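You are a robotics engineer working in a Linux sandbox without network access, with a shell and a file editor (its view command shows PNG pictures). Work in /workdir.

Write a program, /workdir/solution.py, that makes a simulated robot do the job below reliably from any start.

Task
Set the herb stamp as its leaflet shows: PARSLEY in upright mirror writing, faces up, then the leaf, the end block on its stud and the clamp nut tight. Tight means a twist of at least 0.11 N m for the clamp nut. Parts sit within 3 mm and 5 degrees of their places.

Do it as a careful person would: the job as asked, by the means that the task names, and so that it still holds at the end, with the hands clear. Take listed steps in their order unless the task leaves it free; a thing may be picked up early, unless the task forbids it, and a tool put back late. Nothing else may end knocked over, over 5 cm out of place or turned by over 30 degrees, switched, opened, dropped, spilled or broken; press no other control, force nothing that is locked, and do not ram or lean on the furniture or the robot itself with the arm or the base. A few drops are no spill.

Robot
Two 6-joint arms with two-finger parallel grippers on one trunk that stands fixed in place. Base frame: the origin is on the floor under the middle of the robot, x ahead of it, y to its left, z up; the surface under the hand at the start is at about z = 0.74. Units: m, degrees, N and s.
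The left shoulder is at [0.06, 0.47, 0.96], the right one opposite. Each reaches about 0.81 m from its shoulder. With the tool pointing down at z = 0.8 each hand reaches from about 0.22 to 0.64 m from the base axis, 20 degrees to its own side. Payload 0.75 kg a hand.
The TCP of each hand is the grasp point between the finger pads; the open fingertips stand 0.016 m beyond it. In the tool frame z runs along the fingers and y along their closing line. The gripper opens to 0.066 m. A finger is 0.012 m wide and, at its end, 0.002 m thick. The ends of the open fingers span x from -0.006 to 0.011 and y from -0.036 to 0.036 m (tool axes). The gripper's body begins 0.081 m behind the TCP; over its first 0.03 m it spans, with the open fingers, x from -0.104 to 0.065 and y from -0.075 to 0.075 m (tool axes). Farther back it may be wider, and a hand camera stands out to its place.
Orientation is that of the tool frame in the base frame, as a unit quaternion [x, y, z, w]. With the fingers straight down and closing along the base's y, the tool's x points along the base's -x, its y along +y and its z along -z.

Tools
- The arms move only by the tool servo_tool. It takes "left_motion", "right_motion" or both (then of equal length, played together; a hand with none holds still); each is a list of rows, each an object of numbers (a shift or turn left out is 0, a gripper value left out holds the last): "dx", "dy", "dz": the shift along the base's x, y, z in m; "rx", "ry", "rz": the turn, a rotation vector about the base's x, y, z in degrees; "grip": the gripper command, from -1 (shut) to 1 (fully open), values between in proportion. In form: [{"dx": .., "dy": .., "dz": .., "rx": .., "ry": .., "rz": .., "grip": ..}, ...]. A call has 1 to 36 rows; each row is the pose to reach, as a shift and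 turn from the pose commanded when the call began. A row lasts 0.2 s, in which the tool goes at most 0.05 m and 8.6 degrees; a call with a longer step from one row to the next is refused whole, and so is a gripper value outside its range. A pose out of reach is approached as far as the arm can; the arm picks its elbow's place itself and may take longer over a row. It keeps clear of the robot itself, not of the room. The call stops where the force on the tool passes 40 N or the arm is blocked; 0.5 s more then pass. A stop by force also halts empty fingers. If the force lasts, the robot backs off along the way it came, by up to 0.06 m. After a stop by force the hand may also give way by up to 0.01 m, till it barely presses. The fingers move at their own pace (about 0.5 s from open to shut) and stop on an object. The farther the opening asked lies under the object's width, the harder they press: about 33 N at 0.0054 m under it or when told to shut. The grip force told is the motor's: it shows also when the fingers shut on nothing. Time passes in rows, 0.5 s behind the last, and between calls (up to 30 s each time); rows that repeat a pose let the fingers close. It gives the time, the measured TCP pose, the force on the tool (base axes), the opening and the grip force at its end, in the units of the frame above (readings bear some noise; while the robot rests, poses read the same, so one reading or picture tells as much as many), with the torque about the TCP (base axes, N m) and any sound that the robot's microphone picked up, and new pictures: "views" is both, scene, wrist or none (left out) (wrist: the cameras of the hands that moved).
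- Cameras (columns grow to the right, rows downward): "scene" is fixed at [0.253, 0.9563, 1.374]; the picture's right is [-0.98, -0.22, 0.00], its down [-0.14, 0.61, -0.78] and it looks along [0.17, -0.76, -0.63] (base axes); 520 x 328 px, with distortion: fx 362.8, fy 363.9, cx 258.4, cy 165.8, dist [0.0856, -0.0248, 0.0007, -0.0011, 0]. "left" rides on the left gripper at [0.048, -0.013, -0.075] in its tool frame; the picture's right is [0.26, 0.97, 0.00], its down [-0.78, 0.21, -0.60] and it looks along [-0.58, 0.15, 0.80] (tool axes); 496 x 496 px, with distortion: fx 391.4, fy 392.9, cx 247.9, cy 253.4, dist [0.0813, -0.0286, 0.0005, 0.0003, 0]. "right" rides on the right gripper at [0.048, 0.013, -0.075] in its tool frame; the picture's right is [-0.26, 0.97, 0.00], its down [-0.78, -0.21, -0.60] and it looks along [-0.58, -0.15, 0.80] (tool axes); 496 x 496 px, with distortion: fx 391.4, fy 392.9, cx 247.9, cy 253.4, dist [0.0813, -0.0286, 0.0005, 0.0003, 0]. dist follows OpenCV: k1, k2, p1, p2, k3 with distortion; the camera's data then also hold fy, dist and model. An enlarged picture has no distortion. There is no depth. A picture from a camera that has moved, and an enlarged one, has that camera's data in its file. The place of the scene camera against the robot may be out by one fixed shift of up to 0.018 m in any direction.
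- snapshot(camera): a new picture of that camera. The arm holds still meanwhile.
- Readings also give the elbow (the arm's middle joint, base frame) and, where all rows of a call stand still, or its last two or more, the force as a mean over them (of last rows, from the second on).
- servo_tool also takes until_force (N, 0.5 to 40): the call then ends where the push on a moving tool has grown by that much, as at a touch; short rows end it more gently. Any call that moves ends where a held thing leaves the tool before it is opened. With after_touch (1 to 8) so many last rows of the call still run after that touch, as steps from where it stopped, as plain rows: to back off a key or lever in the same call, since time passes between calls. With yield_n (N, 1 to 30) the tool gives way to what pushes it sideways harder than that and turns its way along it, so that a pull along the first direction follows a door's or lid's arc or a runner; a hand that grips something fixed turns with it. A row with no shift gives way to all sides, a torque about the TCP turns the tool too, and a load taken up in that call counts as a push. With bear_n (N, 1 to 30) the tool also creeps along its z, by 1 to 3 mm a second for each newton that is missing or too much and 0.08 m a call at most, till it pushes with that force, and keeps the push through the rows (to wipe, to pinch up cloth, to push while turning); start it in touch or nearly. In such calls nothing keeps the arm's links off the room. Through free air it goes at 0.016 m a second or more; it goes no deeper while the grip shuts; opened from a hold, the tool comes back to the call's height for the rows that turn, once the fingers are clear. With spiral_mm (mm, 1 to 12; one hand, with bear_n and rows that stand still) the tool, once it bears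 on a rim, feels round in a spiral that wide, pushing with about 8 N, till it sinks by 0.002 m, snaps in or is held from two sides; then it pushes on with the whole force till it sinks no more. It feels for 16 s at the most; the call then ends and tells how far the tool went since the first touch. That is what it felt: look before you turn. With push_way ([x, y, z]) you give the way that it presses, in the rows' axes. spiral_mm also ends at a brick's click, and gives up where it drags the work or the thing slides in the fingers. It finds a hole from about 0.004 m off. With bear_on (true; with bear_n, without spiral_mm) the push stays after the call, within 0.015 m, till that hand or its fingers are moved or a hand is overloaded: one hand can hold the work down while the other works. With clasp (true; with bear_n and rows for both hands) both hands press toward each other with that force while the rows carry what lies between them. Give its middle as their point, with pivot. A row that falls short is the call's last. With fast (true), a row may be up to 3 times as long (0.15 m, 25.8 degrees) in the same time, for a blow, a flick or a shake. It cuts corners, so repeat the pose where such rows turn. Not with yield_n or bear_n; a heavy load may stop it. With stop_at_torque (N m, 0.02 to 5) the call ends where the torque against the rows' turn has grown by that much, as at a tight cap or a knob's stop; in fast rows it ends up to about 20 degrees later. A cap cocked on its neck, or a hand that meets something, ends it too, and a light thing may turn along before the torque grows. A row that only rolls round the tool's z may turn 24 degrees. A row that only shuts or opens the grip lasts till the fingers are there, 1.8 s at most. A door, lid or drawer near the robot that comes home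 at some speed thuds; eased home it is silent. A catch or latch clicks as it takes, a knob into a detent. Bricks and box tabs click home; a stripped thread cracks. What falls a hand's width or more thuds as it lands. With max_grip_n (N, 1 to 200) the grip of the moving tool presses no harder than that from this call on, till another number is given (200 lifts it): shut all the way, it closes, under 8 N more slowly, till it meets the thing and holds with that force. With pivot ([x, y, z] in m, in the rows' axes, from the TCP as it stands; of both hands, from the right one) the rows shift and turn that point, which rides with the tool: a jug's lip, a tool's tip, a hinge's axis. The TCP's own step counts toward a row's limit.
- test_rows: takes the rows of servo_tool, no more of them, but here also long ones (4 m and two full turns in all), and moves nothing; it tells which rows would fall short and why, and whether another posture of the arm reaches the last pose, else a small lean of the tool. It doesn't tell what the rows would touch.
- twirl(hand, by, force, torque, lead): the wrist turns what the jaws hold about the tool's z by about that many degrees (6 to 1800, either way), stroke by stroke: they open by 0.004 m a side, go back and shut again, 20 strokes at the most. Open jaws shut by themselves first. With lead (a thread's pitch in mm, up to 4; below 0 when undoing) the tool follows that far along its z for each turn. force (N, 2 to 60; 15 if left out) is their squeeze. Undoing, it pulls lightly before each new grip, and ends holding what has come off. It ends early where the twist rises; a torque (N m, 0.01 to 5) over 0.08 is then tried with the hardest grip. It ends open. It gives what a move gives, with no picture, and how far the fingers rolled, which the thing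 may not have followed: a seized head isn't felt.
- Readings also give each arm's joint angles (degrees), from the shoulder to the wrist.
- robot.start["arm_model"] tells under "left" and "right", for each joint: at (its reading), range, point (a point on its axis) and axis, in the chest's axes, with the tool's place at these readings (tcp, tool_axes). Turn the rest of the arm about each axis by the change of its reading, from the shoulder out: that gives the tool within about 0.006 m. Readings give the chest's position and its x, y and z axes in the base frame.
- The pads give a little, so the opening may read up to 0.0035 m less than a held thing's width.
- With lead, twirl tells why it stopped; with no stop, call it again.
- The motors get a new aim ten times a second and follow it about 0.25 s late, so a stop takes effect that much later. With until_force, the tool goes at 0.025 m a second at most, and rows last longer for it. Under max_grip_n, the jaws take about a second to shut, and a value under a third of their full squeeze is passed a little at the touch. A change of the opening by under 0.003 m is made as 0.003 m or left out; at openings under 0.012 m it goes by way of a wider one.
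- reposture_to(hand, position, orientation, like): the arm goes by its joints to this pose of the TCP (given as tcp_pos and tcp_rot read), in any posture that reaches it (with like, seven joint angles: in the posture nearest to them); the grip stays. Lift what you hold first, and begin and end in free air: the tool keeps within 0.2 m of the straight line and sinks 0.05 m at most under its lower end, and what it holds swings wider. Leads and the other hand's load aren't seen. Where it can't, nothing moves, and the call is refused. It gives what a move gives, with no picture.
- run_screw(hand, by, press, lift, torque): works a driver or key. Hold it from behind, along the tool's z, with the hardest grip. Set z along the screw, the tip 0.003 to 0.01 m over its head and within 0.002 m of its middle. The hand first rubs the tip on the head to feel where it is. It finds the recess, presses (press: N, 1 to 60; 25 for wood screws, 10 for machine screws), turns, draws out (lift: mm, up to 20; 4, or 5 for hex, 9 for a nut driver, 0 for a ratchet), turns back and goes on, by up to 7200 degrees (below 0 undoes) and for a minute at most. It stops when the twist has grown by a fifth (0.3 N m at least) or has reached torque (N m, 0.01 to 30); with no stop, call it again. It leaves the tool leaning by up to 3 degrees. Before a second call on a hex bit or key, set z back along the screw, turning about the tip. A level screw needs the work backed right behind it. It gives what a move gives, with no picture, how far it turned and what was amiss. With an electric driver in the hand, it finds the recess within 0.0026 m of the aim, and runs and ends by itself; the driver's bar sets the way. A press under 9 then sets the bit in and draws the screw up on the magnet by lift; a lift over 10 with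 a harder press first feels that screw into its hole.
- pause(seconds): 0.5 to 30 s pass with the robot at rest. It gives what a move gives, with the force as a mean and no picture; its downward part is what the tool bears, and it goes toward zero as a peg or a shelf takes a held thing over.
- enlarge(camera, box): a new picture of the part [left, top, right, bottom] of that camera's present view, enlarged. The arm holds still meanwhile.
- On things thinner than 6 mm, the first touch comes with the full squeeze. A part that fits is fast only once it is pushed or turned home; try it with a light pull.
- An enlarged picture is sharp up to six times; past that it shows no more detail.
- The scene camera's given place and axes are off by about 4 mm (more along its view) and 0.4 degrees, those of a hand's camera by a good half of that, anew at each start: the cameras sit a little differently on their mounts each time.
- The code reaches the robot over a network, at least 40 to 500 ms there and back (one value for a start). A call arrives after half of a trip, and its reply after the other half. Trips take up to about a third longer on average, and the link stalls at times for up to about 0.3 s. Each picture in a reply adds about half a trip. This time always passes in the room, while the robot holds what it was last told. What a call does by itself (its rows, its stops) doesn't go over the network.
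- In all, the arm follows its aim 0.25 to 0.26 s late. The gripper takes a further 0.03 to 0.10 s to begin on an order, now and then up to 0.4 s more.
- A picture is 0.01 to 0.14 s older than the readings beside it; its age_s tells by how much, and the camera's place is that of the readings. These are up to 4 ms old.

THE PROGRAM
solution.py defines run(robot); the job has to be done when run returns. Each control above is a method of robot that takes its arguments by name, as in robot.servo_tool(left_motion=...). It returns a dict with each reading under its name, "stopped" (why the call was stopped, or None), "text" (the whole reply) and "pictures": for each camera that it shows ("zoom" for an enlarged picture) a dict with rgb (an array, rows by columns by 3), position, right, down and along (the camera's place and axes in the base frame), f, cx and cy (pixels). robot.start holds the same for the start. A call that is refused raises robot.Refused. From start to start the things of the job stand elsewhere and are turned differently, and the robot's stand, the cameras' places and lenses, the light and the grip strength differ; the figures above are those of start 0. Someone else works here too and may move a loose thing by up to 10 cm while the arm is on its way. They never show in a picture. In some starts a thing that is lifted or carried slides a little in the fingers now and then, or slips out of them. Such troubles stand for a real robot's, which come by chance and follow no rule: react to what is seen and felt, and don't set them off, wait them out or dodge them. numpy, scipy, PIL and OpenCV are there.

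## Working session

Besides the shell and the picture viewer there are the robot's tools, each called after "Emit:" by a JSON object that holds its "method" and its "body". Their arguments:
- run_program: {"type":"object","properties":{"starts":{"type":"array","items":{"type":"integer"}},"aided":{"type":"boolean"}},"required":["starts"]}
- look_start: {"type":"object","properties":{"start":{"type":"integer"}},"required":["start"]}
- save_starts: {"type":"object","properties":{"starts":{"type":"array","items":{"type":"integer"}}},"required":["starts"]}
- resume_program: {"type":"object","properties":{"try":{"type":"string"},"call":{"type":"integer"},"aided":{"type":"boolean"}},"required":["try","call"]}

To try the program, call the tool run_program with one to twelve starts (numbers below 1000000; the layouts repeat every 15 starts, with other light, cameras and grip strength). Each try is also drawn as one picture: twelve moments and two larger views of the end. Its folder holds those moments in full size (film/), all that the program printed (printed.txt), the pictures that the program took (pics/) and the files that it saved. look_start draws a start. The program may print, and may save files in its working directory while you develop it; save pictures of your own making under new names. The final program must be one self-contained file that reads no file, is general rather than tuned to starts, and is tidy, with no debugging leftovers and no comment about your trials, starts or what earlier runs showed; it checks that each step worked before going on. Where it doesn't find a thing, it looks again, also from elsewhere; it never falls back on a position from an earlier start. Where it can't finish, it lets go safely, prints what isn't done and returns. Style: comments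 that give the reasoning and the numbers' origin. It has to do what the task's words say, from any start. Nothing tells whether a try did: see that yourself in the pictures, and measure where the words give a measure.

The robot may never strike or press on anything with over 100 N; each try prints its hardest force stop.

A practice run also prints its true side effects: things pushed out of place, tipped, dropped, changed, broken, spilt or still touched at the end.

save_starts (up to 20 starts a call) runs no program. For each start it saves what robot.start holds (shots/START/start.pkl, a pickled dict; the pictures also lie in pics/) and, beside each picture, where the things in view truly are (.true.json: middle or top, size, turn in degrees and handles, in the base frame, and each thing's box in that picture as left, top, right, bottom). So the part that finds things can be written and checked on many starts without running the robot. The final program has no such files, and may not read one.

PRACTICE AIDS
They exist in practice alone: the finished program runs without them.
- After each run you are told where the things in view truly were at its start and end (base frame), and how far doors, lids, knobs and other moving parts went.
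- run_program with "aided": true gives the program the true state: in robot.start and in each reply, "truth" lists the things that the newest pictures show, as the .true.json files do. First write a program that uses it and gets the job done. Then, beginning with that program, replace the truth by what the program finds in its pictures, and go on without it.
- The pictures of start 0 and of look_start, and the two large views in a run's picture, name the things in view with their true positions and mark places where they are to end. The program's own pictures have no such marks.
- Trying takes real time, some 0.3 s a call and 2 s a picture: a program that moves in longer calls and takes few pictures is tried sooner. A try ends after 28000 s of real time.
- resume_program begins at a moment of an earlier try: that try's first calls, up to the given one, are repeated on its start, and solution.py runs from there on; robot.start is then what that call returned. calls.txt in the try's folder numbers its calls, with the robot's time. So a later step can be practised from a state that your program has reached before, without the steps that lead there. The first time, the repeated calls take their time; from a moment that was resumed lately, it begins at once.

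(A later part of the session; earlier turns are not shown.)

```bash
cd /workdir; wc -l src/*; ls dev snap | head -120
```

```text
    88 src/10_geometry.py
   102 src/20_view.py
   171 src/30_fit.py
   152 src/40_shapes.py
   273 src/45_find.py
   213 src/50_arm.py
   179 src/60_hand.py
    56 src/65_calibrate.py
   365 src/70_bench.py
   287 src/80_plan.py
   517 src/90_job.py
  2403 total
dev:
__pycache__
_e.py
back.py
cal1.py
cal2.py
cal3.py
cal4.py
cmd1.py
ctx.py
d1.py
d2.py
dd.py
dd1.py
dd2.py
dd3.py
dd4.py
e1.py
e2.py
ed.py
err1.py
err2.py
ev1.py
ex.py
ex2.py
exp_drop.py
exp_trailer.py
fal.py
fal2.py
fal3.py
fal4.py
fals.py
fin.py
fing.py
fits.py
g1.py
g2.py
g3.py
glyph_extract.py
glyph_poly.py
h1.py
harvest.py
hv.py
k1.py
kin.py
kp.py
lag1.py
lag2.py
lag3.py
lag4.py
lag5.py
lag6.py
lag7.py
lib.py
mont.py
n1.py
n2.py
pic.py
pl1.py
pl2.py
pl3.py
pl4.py
pl4all.sh
pl5.py
pl6.py
pl6s.py
plot.py
pr.py
probe.py
rec.py
replay.py
rwr.py
rwr2.py
s1.py
sm.sh
survey_solution.py
sv.py
sv10.py
sv11.py
sv12.py
sv13.py
sv14.py
sv2.py
sv3.py
sv4.py
sv5.py
sv6.py
sv7.py
sv8.py
sv9.py
sw1.py
t1.py
t2.py
t232.py
t245.py
t3.py
t4.py
t5.py
t6.py
t7.py
t8.py
th1.py
th2.py
tr.sh
trailer.py
tru.py
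tumble.py
tw.py
tw2.py
tw3.py
z1.py

snap:
src_030
src_031
src_032
src_036
src_037
src_039
src_040
```

```bash
cd /workdir; cat src/10_geometry* src/20_view* src/30_fit* src/40_shapes*
```

```text
import itertools

import cv2
import numpy as np
from scipy.ndimage import maximum_filter
from scipy.spatial.transform import Rotation


class Trouble(Exception):
    """A step went wrong in a way that another look and another try may mend."""


class Defeat(Exception):
    """The job can't be finished."""


# ---------------------------------------------------------------------------------------------
# Geometry. Lengths are in millimetres and angles in degrees; poses are 4 x 4 matrices.
# ---------------------------------------------------------------------------------------------

EX, EY, EZ = np.eye(3)
TABLE = 740.0


def unit(v):
    return v / np.maximum(np.linalg.norm(v, axis=-1, keepdims=True), 1e-12)


def turn(rotvec):
    return cv2.Rodrigues(np.radians(np.asarray(rotvec, float)))[0]


def rotvec_of(R):
    return Rotation.from_matrix(R).as_rotvec(degrees=True)


def frame(R=None, p=(0, 0, 0)):
    T = np.eye(4)
    if R is not None:
        T[:3, :3] = R
    T[:3, 3] = p
    return T


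def shift(x=0.0, y=0.0, z=0.0):
    return frame(None, (x, y, z))


def inverse(T):
    return frame(T[:3, :3].T, -T[:3, :3].T @ T[:3, 3])


def apply(T, points):
    return np.asarray(points, float) @ T[:3, :3].T + T[:3, 3]


def wrap(angle):
    return (angle + 180.0) % 360.0 - 180.0


def heading(v):
    return np.degrees(np.arctan2(v[1], v[0]))


def angle_between(a, b):
    return np.degrees(np.arccos(np.clip(unit(a) @ unit(b), -1, 1)))


def swing(a, b):
    """The least rotation that takes direction a to direction b, as a rotation vector."""
    return unit(np.cross(a, b)) * angle_between(a, b)


def flat_distance(a, b):
    return float(np.hypot(a[0] - b[0], a[1] - b[1]))


def corners(low, high):
    return np.array(list(itertools.product(*zip(low, high))), float)


def behind_box(points, eye, low, high):
    """Which points the box hides from the eye (all in the box's own axes)."""
    way = eye - points
    way = np.where(np.abs(way) < 1e-9, 1e-9, way)
    a, b = (np.asarray(low) - points) / way, (np.asarray(high) - points) / way
    enter, leave = np.minimum(a, b).max(1), np.maximum(a, b).min(1)
    return leave > np.maximum(enter, 0)


# ---------------------------------------------------------------------------------------------
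# Pictures
# ---------------------------------------------------------------------------------------------

def blur(image, sigma):
    return cv2.GaussianBlur(image, (0, 0), sigma)


def disc(radius):
    return cv2.getStructuringElement(cv2.MORPH_ELLIPSE, (2 * int(radius) + 1,) * 2)


def ramp(x, zero, one):
    return np.clip((x - zero) / (one - zero), 0, 1).astype(np.float32)


def sample(image, uv):
    """The image's values at the places uv, of any shape (..., 2); zero outside it."""
    flat = np.asarray(uv, np.float32).reshape(-1, 2)
    count = len(flat)
    grid = np.resize(flat, (count // 1024 + 1, 1024, 2))
    values = cv2.remap(image, grid, None, cv2.INTER_LINEAR).reshape(-1, *image.shape[2:])
    return values[:count].reshape(np.shape(uv)[:-1] + image.shape[2:])


def blobs(mask):
    """Each connected patch of the mask, as an array of its pixels (column, row)."""
    count, labels, stats, _ = cv2.connectedComponentsWithStats(mask.astype(np.uint8))
    for k in range(1, count):
        x, y, w, h = stats[k, :4]
        yield np.argwhere(labels[y:y + h, x:x + w] == k)[:, ::-1] + (x, y)


class View:
    """A white-balanced pinhole picture, its camera's pose, and where it shows the room."""

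    def __init__(self, rgb, f, centre, pose, clear):
        self.rgb, self.f, self.centre, self.pose, self.clear = rgb, f, np.array(centre), pose, clear
        self.eye = pose[:3, 3]
        self.maps, self.blocks = {}, None

    def project(self, points):
        local = (np.asarray(points) - self.eye) @ self.pose[:3, :3]
        return self.f * local[..., :2] / np.maximum(local[..., 2:], 1.0) + self.centre

    def ray(self, uv):
        uv = (np.asarray(uv, float) - self.centre) / self.f
        return unit(np.concatenate([uv, np.ones_like(uv[..., :1])], -1) @ self.pose[:3, :3].T)

    def on_level(self, uv, z):
        """Where the rays through uv meet the height z."""
        way = self.ray(uv)
        return self.eye + way * (z - self.eye[2]) / np.minimum(way[..., 2:], -0.05)

    def scale_at(self, point):
        """Pixels per millimetre."""
        return self.f / np.linalg.norm(point - self.eye)

    def shows(self, points):
        return sample(self.clear, self.project(points)) > 0.99

    def patch(self, point, radius, scale):
        """The view turned toward the point and cut to that radius, at so many pixels per mm."""
        axes = turn(swing(self.pose[:3, 2], point - self.eye)) @ self.pose[:3, :3]
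        half = int(radius * scale)
        patch = View(None, scale * np.linalg.norm(point - self.eye), (half, half),
                     frame(axes, self.eye), None)
        lens = [np.array([[v.f, 0, v.centre[0]], [0, v.f, v.centre[1]], [0, 0, 1]])
                for v in (self, patch)]
        warp = lens[0] @ self.pose[:3, :3].T @ axes @ np.linalg.inv(lens[1])
        shrink = self.scale_at(point) / scale
        source = blur(self.rgb, 0.4 * shrink) if shrink > 1.5 else self.rgb
        size, flags = (2 * half + 1,) * 2, cv2.INTER_LINEAR | cv2.WARP_INVERSE_MAP
        patch.rgb = cv2.warpPerspective(source, warp, size, flags=flags,
                                        borderMode=cv2.BORDER_REPLICATE)
        patch.clear = cv2.warpPerspective(self.clear, warp, size, flags=flags)
        return patch

    def map(self, stuff):
        """How much each pixel looks like "red", "wood", "brass" or "steel", from 0 to 1."""
        if not self.maps:
            r, g, b = np.log(blur(self.rgb, 0.7) + 10).transpose(2, 0, 1)
            self.maps = {"r-g": r - g, "g-b": g - b, "light": (r + g + b) / 3}
        if stuff not in self.maps:
            self.maps[stuff] = STUFFS[stuff](self.maps["r-g"], self.maps["g-b"], self.maps["light"])
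        return self.maps[stuff]


def bleached(light):
    """Wood and brass that face a lamp lose their colour as they near white."""
    return np.maximum(light - 5.3, 0)


# Of the logarithms of red over green, green over blue, and brightness.
STUFFS = {
    "red": lambda rg, gb, light: ramp(rg - 0.7 * np.maximum(gb, 0), 0.15, 0.5),
    "wood": lambda rg, gb, light: ramp(rg + gb + 1.7 * bleached(light), 0.12, 0.3) * ramp(gb - rg, 0.45, 0.28),
    "brass": lambda rg, gb, light: ramp(gb + 2.5 * bleached(light), 0.15, 0.6),
    "steel": lambda rg, gb, light: ramp(np.abs(rg) + np.abs(gb), 0.25, 0.1) * ramp(light, 5.4, 5.0),
}


# ---------------------------------------------------------------------------------------------
# Fitting a shape's edges to a picture
# ---------------------------------------------------------------------------------------------

# An edge is the RIM of a thing against what lies behind it, a CREASE between two of its faces,
# the outline of a red GLYPH, the lip of a dark HOLE, the holder's STUD, or an END of the holder.
RIM, CREASE, GLYPH, HOLE, STUD, END = KINDS = range(6)
# For each kind, more than this share is found of edges that are there, and less of others.
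BARS = (0.0, 0.0, 0.42, 0.42, 0.42, 0.33)
# Brightness and two colour differences; the latter count more, as shadows leave them alone.
CHANNELS = np.array([[0.33, 0.8, 0.0], [0.34, -0.8, 0.8], [0.33, 0.0, -0.8]], np.float32)


def edge_points(at, along, outward, kind):
    """Edges are held as rows of: place (3), direction (3), the way out of the thing (3), kind."""
    at = np.atleast_2d(at)
    columns = [np.broadcast_to(v, at.shape) for v in (at, along, outward)]
    return np.hstack(columns + [np.full((len(at), 1), kind)])


def line_edge(a, b, outward, kind, step):
    a, b = np.asarray(a, float), np.asarray(b, float)
    count = max(1, int(round(np.linalg.norm(b - a) / step)))
    share = (np.arange(count)[:, None] + 0.5) / count
    return edge_points(a + (b - a) * share, unit(b - a), outward, kind)


def box_edges(low, high, eye, step, rounding=0.0, trim=1.0):
    """The edges of a box with rounded edges that the eye sees; trim spares the corners."""
    low, high = np.asarray(low, float), np.asarray(high, float)
    middle, half, axes, found = (low + high) / 2, (high - low) / 2, np.eye(3), []
    for k, si, sj in itertools.product(range(3), (-1, 1), (-1, 1)):
        i, j = (k + 1) % 3, (k + 2) % 3
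        ni, nj = si * axes[i], sj * axes[j]
        core = middle + ni * (half[i] - rounding) + nj * (half[j] - rounding)
        facing = int((eye - core) @ ni > rounding) + int((eye - core) @ nj > rounding)
        if facing == 0:
            continue
        outward = unit(ni + nj)
        if facing == 1:
            graze = unit(np.cross(axes[k], eye - core))
            outward = graze * np.sign(graze @ outward)
        core, reach = core + rounding * outward, axes[k] * (half[k] - trim)
        found.append(line_edge(core - reach, core + reach, outward, (RIM, CREASE)[facing - 1], step))
    return np.vstack(found)


def circle_edge(centre, radius, kind, step):
    angle = np.linspace(0, 2 * np.pi, max(12, int(2 * np.pi * radius / step)), endpoint=False)
    outward = np.stack([np.cos(angle), np.sin(angle), 0 * angle], 1)
    return edge_points(centre + radius * outward, np.cross(EZ, outward), outward, kind)


def cylinder_edges(x, radius, foot, top, bevel, eye, step):
    """The seen edges of an upright cylinder about (x, 0), looked at from above."""
    toward = (eye - (x, 0, 0)) * (1, 1, 0)
    lid, base = (circle_edge(np.array([x, 0, z]), radius, RIM, step) for z in (top, foot + bevel))
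    lid[:, :3] -= bevel * lid[:, 6:9]
    near = lid[:, 6:9] @ toward > radius
    lid[near, 9] = CREASE
    # The foot often lies in shadow, so it counts no more than a crease.
    base[:, 9] = CREASE
    found = [lid, base[near]]
    if np.linalg.norm(toward) > 1.5 * radius:
        aside = np.degrees(np.arccos(radius / np.linalg.norm(toward)))
        for sign in (-1, 1):
            outward = turn(EZ * sign * aside) @ unit(toward)
            side = radius * outward + (x, 0, 0)
            found.append(line_edge(side + EZ * foot, side + EZ * top, outward, CREASE, step))
    return np.vstack(found)


def edges_in_picture(view, pose, edges):
    """Places in the room, places in the picture, and outward unit normals in the picture."""
    points = apply(pose, edges[:, :3])
    uv = view.project(points)
    along = view.project(points + 0.1 * edges[:, 3:6] @ pose[:3, :3].T) - uv
    outward = view.project(points + 0.1 * edges[:, 6:9] @ pose[:3, :3].T) - uv
    normal = unit(along[:, ::-1] * (1, -1))
    normal *= np.where((normal * outward).sum(1) < 0, -1, 1)[:, None]
    return points, uv, normal


def screened(view, points, screens, margin=0.4):
    """Which points lie behind one of the screens, each a shape and its pose."""
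    hidden = np.zeros(len(points), bool)
    for shape, pose in screens:
        back = inverse(pose)
        hidden |= behind_box(apply(back, points), apply(back, view.eye), shape.low - margin, shape.high + margin)
    return hidden


def seen_edges(view, shape, pose, step, screens=()):
    """The shape's edge points that neither the fingers nor the screens hide, and their share."""
    edges = shape.edges(apply(inverse(pose), view.eye), step)
    points = apply(pose, edges[:, :3])
    # Little shows of the holder's end behind a block, and that is easily taken for the block's edge.
    seen = view.shows(points) & ~screened(view, points, screens, np.where(edges[:, 9:] == END, 2.5, 0.4))
    return edges[seen], float(seen.mean())


def find_steps(view, uv, normal, kind, reach):
    """Along each normal, the offset in pixels to the likeliest colour step, and its clearness."""
    offsets = np.arange(-np.ceil(reach) - 1.5, np.ceil(reach) + 1.51, 0.5)
    spots = uv[:, None] + offsets[:, None] * normal[:, None]
    beside = normal[:, None, ::-1] * (1, -1)
    profile = sum(sample(view.rgb, spots + k * beside) for k in (-1.5, 0, 1.5)) / 3
    change = (profile[:, 4:] - profile[:, :-4]) / (profile.mean((1, 2))[:, None, None] + 20)
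    offsets = offsets[2:-2]
    strength = np.linalg.norm(change @ CHANNELS, axis=2)
    strength[kind == GLYPH] = np.maximum(change[kind == GLYPH, :, 1], 0)
    strength[kind == HOLE] = np.maximum(change[kind == HOLE].mean(2), 0)
    strength *= sample(view.clear, spots[:, 2:-2]) > 0.5
    left, mid, right = strength[:, :-2], strength[:, 1:-1], strength[:, 2:]
    merit = (mid >= left) * (mid > right) * mid / (mid + 0.25)
    best = np.argmax(merit * np.exp(-0.7 * (offsets[1:-1] / reach) ** 2), axis=1)
    left, mid, right, merit = (v[np.arange(len(uv)), best] for v in (left, mid, right, merit))
    nudge = 0.25 * (left - right) / np.minimum(left - 2 * mid + right, -1e-6)
    return offsets[1:-1][best] + np.clip(nudge, -0.3, 0.3), ramp(mid, 0.02, 0.15) * (merit > 0)


class Fit:
    """A shape's pose in one picture. support is the share of its seen edges that were found.
    evidence tells for each kind of edge whether it is there (above 0), absent or out of sight (0).
    A search adds its merit, from 0 to 1, and a credit for its surroundings."""

    def __init__(self, shape, pose, support=0.0, seen=0.0, evidence=(0,) * len(KINDS)):
        self.shape, self.pose, self.support, self.seen = shape, pose, support, seen
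        self.evidence, self.merit, self.credit = evidence, 0.0, 0.0

    @property
    def borne_out(self):
        """A block's outline doesn't tell its glyph, nor do the holder's sides a shift along them."""
        telling = self.evidence[GLYPH] + self.evidence[END] + self.evidence[STUD]
        return self.support > self.shape.least_support and self.seen > 0.06 and telling > -0.02


def fit_shape(view, shape, pose, slack, prior=None, reach=5.0, screens=()):
    """Moves the pose till the shape's edges lie on the picture's.

    slack is how far the pose may stray from the prior, as standard deviations along and about
    the base axes (6 numbers), or as a whole covariance matrix."""
    prior = pose if prior is None else prior
    slack = np.asarray(slack, float)
    stiffness = np.linalg.inv(slack if slack.ndim == 2 else np.diag(slack ** 2))
    step = max(shape.step, 3.0 / view.scale_at(pose[:3, 3]))
    for reach in (reach, reach, 0.6 * reach + 0.8, 0.3 * reach + 1.4, 2.0, 2.0):
        edges, seen = seen_edges(view, shape, pose, step, screens)
        if len(edges) < 12:
            return Fit(shape, pose)
        points, uv, normal = edges_in_picture(view, pose, edges)
        offset, clearness = find_steps(view, uv, normal, edges[:, 9], reach)
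        # How each point's offset changes as the shape shifts and turns about its own origin.
        push = np.stack([((view.project(points + 0.1 * e) - uv) * normal).sum(1) * 10
                         for e in (EX, EY, EZ)], 1)
        slope = np.hstack([push, np.radians(np.cross(points - pose[:3, 3], push))])
        stray = np.r_[pose[:3, 3] - prior[:3, 3], rotvec_of(pose[:3, :3] @ prior[:3, :3].T)]
        # Neighbouring points share their errors, so each counts as if it were a pixel uncertain.
        worth = np.where(edges[:, 9] == CREASE, shape.crease_trust, 1.0)
        move = np.zeros(6)
        for width in (reach, 0.6 * reach, 0.4 * reach):
            weight = worth * clearness / (1 + ((offset - slope @ move) / width) ** 2) ** 2
            move = np.linalg.solve(slope.T @ (slope * weight[:, None]) + stiffness,
                                   slope.T @ (weight * offset) - stiffness @ stray)
        pose = frame(turn(move[3:]) @ pose[:3, :3], pose[:3, 3] + move[:3])
    hit = clearness * np.exp(-0.5 * ((offset - slope @ move) / 0.9) ** 2)
    hits = [hit[edges[:, 9] == k] - BARS[k] for k in KINDS]
    evidence = [found.sum() / (len(found) + 2) * (len(found) > 3) for found in hits]
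    return Fit(shape, pose, np.average(hit, weights=worth), seen, evidence)


# ---------------------------------------------------------------------------------------------
# The shapes, measured in enlarged pictures. Each has its origin in the middle of its underside
# and the axes that it has in the finished stamp: x from the stud toward the P, y the letters' up.
# ---------------------------------------------------------------------------------------------

# Outlines of the raised faces as seen from above, in tenths of a millimetre; "|" begins a hole.
# T, F, V and B belong on the letter board and are here so that they aren't taken for others.
GLYPHS = {
    "P": "-51,71 -62,58 -68,39 -67,15 -59,-3 -46,-15 -24,-25 33,-25 33,-83 68,-83 68,83 -16,83 "
         "-39,78 | -31,40 -24,50 -9,55 33,55 33,3 -9,2 -16,4 -26,11 -31,18 -33,31",
    "A": "-18,84 -72,-84 -41,-84 -28,-40 28,-40 41,-84 72,-84 18,84 | 0,52 20,-14 -20,-14",
    "R": "71,83 -23,83 -45,75 -57,64 -62,53 -65,42 -65,29 -62,15 -56,4 -46,-7 -31,-13 -72,-83 "
         "-35,-83 1,-20 38,-20 38,-83 71,-83 | -29,44 -19,53 -9,55 38,55 38,8 -14,9 -22,12 -30,23",
    "S": "-41,78 -57,64 -63,55 -65,41 -33,37 -29,47 -23,53 -8,58 7,58 18,55 26,49 29,42 28,34 "
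         "25,28 16,22 -40,8 -54,1 -63,-9 -70,-23 -69,-45 -65,-58 -54,-70 -41,-77 -20,-83 17,-83 "
         "31,-80 49,-72 58,-65 65,-55 70,-39 37,-33 32,-45 25,-52 12,-57 -11,-57 -20,-56 -30,-51 "
         "-35,-45 -37,-37 -35,-28 -23,-17 31,-5 45,2 55,11 61,23 63,44 58,60 49,70 38,77 20,83 "
         "-15,84",
    "L": "62,83 26,83 26,-55 -62,-55 -62,-83 62,-83",
    "E": "-62,83 -62,55 32,55 32,14 -55,14 -55,-13 32,-13 32,-56 -68,-56 -68,-83 68,-83 68,83",
    "Y": "-72,83 -17,-14 -17,-83 17,-83 17,-14 72,83 37,83 0,13 -37,83",
    "leaf": "0,98 -22,82 -39,62 -51,37 -55,10 -51,-14 -43,-34 -29,-54 -8,-72 -8,-96 8,-96 8,-72 "
            "29,-54 43,-34 51,-14 55,10 51,37 39,62 22,82",
    "T": "-71,83 -71,55 -18,55 -18,-83 18,-83 18,55 71,55 71,83",
    "F": "-61,83 -61,55 26,55 26,5 -59,5 -59,-22 26,-22 26,-83 61,-83 61,83",
    "V": "-72,83 -16,-83 16,-83 72,83 38,83 0,-46 -38,83",
    "B": "71,83 -21,82 -41,77 -56,66 -62,50 -62,28 -52,12 -36,5 -54,-2 -67,-14 -72,-27 -71,-49 "
         "-66,-61 -58,-69 -46,-77 -19,-83 71,-83 | -36,-25 -27,-14 -12,-10 37,-11 37,-56 -18,-56 "
         "-30,-50 -36,-42 | -27,45 -18,53 -8,56 37,56 37,17 -13,17 -21,21 -27,29",
}


class Block:
    """A wooden block with a raised red face. With no name it is the bare block."""
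    stuff, symmetry, step, crease_trust, least_support = "wood", 180, 1.0, 0.3, 0.55
    body, relief, rounding = 27.25, 2.5, 0.6
    low, high = np.array([-8.5, -11.0, 0.0]), np.array([8.5, 11.0, 29.75])

    def __init__(self, name=None):
        self.name = name
        self.face = np.zeros((240, 240), np.float32)
        if name is None:
            return
        rings = [np.array([p.split(",") for p in ring.split()], int)
                 for ring in GLYPHS[name].split("|")]
        cv2.fillPoly(self.face, [ring + 120 for ring in rings], 1.0)
        self.sides = []
        for number, ring in enumerate(rings):
            sign = np.sign(cv2.contourArea(ring.astype(np.float32), True)) * (-1 if number else 1)
            ring = np.c_[ring / 10, np.zeros(len(ring))]
            self.sides += [(a, b, sign * np.cross(unit(b - a), EZ))
                           for a, b in zip(ring, np.roll(ring, -1, 0))]
        self.outlines = {}

    def raised(self, xy):
        return sample(self.face, xy * 10 + 120)

    def behind_face(self, points, eye):
        way = (eye - points) / np.maximum(eye[2] - points[:, 2:], 1.0)
        rise = self.body + self.relief * np.linspace(0.2, 1, 5)[:, None, None] - points[:, 2:]
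        return (self.raised((points + way * rise)[..., :2]) > 0.5).any(0)

    def edges(self, eye, step):
        box = box_edges(self.low, (*self.high[:2], self.body), eye, step, self.rounding, 1.5)
        if self.name is None or eye[2] < self.body + self.relief:
            return box
        key = round(step, 1)
        if key not in self.outlines:
            self.outlines[key] = np.vstack([line_edge(*side, GLYPH, key) for side in self.sides])
        # Red meets wood at the top of a flank that faces away, and at the foot of one that shows.
        outline = self.outlines[key].copy()
        shows = ((eye - outline[:, :3]) * outline[:, 6:9]).sum(1) > 0
        outline[:, 2] = np.where(shows, self.body, self.body + self.relief)
        way = (eye - outline[:, :3]) / (eye[2] - outline[:, 2:3])
        beyond = outline[:, :3] + 0.5 * outline[:, 6:9] + way * (self.body - outline[:, 2:3])
        outline = outline[~self.behind_face(beyond, eye)]
        return np.vstack([box[~self.behind_face(box[:, :3], eye)], outline])


class EndBlock:
    """It is dark, and loses a good part of its edges in the hand's shadow."""
    name, stuff, symmetry, step, crease_trust, least_support = "end block", "steel", 180, 1.5, 0.5, 0.48
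    rounding, hole_x, hole = 0.8, -12.0, 4.75
    low, high = np.array([-26.0, -11.0, 0.0]), np.array([26.0, 11.0, 16.0])

    def edges(self, eye, step):
        found = [box_edges(self.low, self.high, eye, step, self.rounding, 1.5)]
        for z, seen in ((0, eye[2] < -20), (self.high[2], eye[2] > self.high[2] + 20)):
            if seen:
                found.append(circle_edge(np.array([self.hole_x, 0, z]), self.hole, HOLE, step / 2))
        return np.vstack(found)


class Nut:
    stuff, symmetry, step, crease_trust, least_support = "brass", 1, 1.2, 0.5, 0.55

    def __init__(self, name, radius, height, hole):
        self.name, self.radius, self.height, self.hole, self.bevel = name, radius, height, hole, 0.4
        self.low, self.high = np.array([-radius, -radius, 0]), np.array([radius, radius, height])

    def edges(self, eye, step):
        return np.vstack([cylinder_edges(0, self.radius, 0, self.height, self.bevel, eye, step),
                          circle_edge(EZ * self.height, self.hole, RIM, step)])


class Holder:
    name, stuff, symmetry, step, crease_trust, least_support = "holder", "brass", 180, 2.0, 0.7, 0.55
    half_length, half_width, rim, floor = 103.0, 19.0, 16.0, 8.0
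    channel_x0, channel_x1, channel_half = -97.3, 93.0, 11.4
    stud_x, stud_radius, stud_top = -83.0, 4.0, 35.0
    low, high = np.array([-103.0, -19.0, 0.0]), np.array([103.0, 19.0, 16.0])

    def edges(self, eye, step):
        size = np.array([self.half_length, self.half_width, self.rim])
        outer = box_edges(size * (-1, -1, 0), size, eye, step, trim=4.0)
        found = [outer[np.abs(outer[:, 5]) < 0.5]]
        ring = np.array([[self.channel_x0, -self.channel_half, 0], [self.channel_x1, -self.channel_half, 0],
                         [self.channel_x1, self.channel_half, 0], [self.channel_x0, self.channel_half, 0]])
        for a, b in zip(ring, np.roll(ring, -1, 0)):
            inward = np.cross(EZ, unit(b - a))
            # Only a wall that faces the eye makes edges: rim and floor have the same sheen.
            if (eye - a) @ inward > 0.04 * np.linalg.norm(eye - (a + b) / 2):
                found += [line_edge(a + EZ * z, b + EZ * z, inward, CREASE, step)
                          for z in (self.rim, self.floor)]
        found = np.vstack(found)
        found[np.abs(found[:, 4]) > 0.5, 9] = END
        reach = np.array([self.stud_radius, self.stud_radius, 0])
        foot = np.array([self.stud_x, 0, self.floor])
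        found = found[~behind_box(found[:, :3], eye, foot - reach, foot + reach + EZ * (self.stud_top - self.floor))]
        stud = cylinder_edges(self.stud_x, self.stud_radius, self.floor, self.stud_top - 1, 0.5, eye, step / 2)
        stud[:, 9] = STUD
        return np.vstack([found, stud[stud[:, 2] > self.floor + 1]])


class Box:
    """A piece of the holder, between two corners, as a thing that hides others."""

    def __init__(self, one, other):
        self.low, self.high = np.minimum(one, other), np.maximum(one, other)


BLOCKS = {name: Block(name) for name in GLYPHS}
BARE_BLOCK, END_BLOCK, HOLDER = Block(), EndBlock(), Holder()
WALLS = [Box(HOLDER.low, (HOLDER.half_length, -HOLDER.channel_half, HOLDER.rim)),
         Box(HOLDER.high, (-HOLDER.half_length, HOLDER.channel_half, 0)),
         Box(HOLDER.low, (HOLDER.channel_x0, HOLDER.half_width, HOLDER.rim))]
# The stud, taken as wide as the end block's hole, whose edge doesn't show beside it.
STUD_IN_HOLE = Box((HOLDER.stud_x - 5.5, -5.5, 0), (HOLDER.stud_x + 5.5, 5.5, HOLDER.stud_top))
# The clay extruder's thumb nuts look alike but are larger.
NUT, THUMB_NUT = Nut("clamp nut", 13.0, 12.0, 5.2), Nut("thumb nut", 14.0, 15.0, 5.0)
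```

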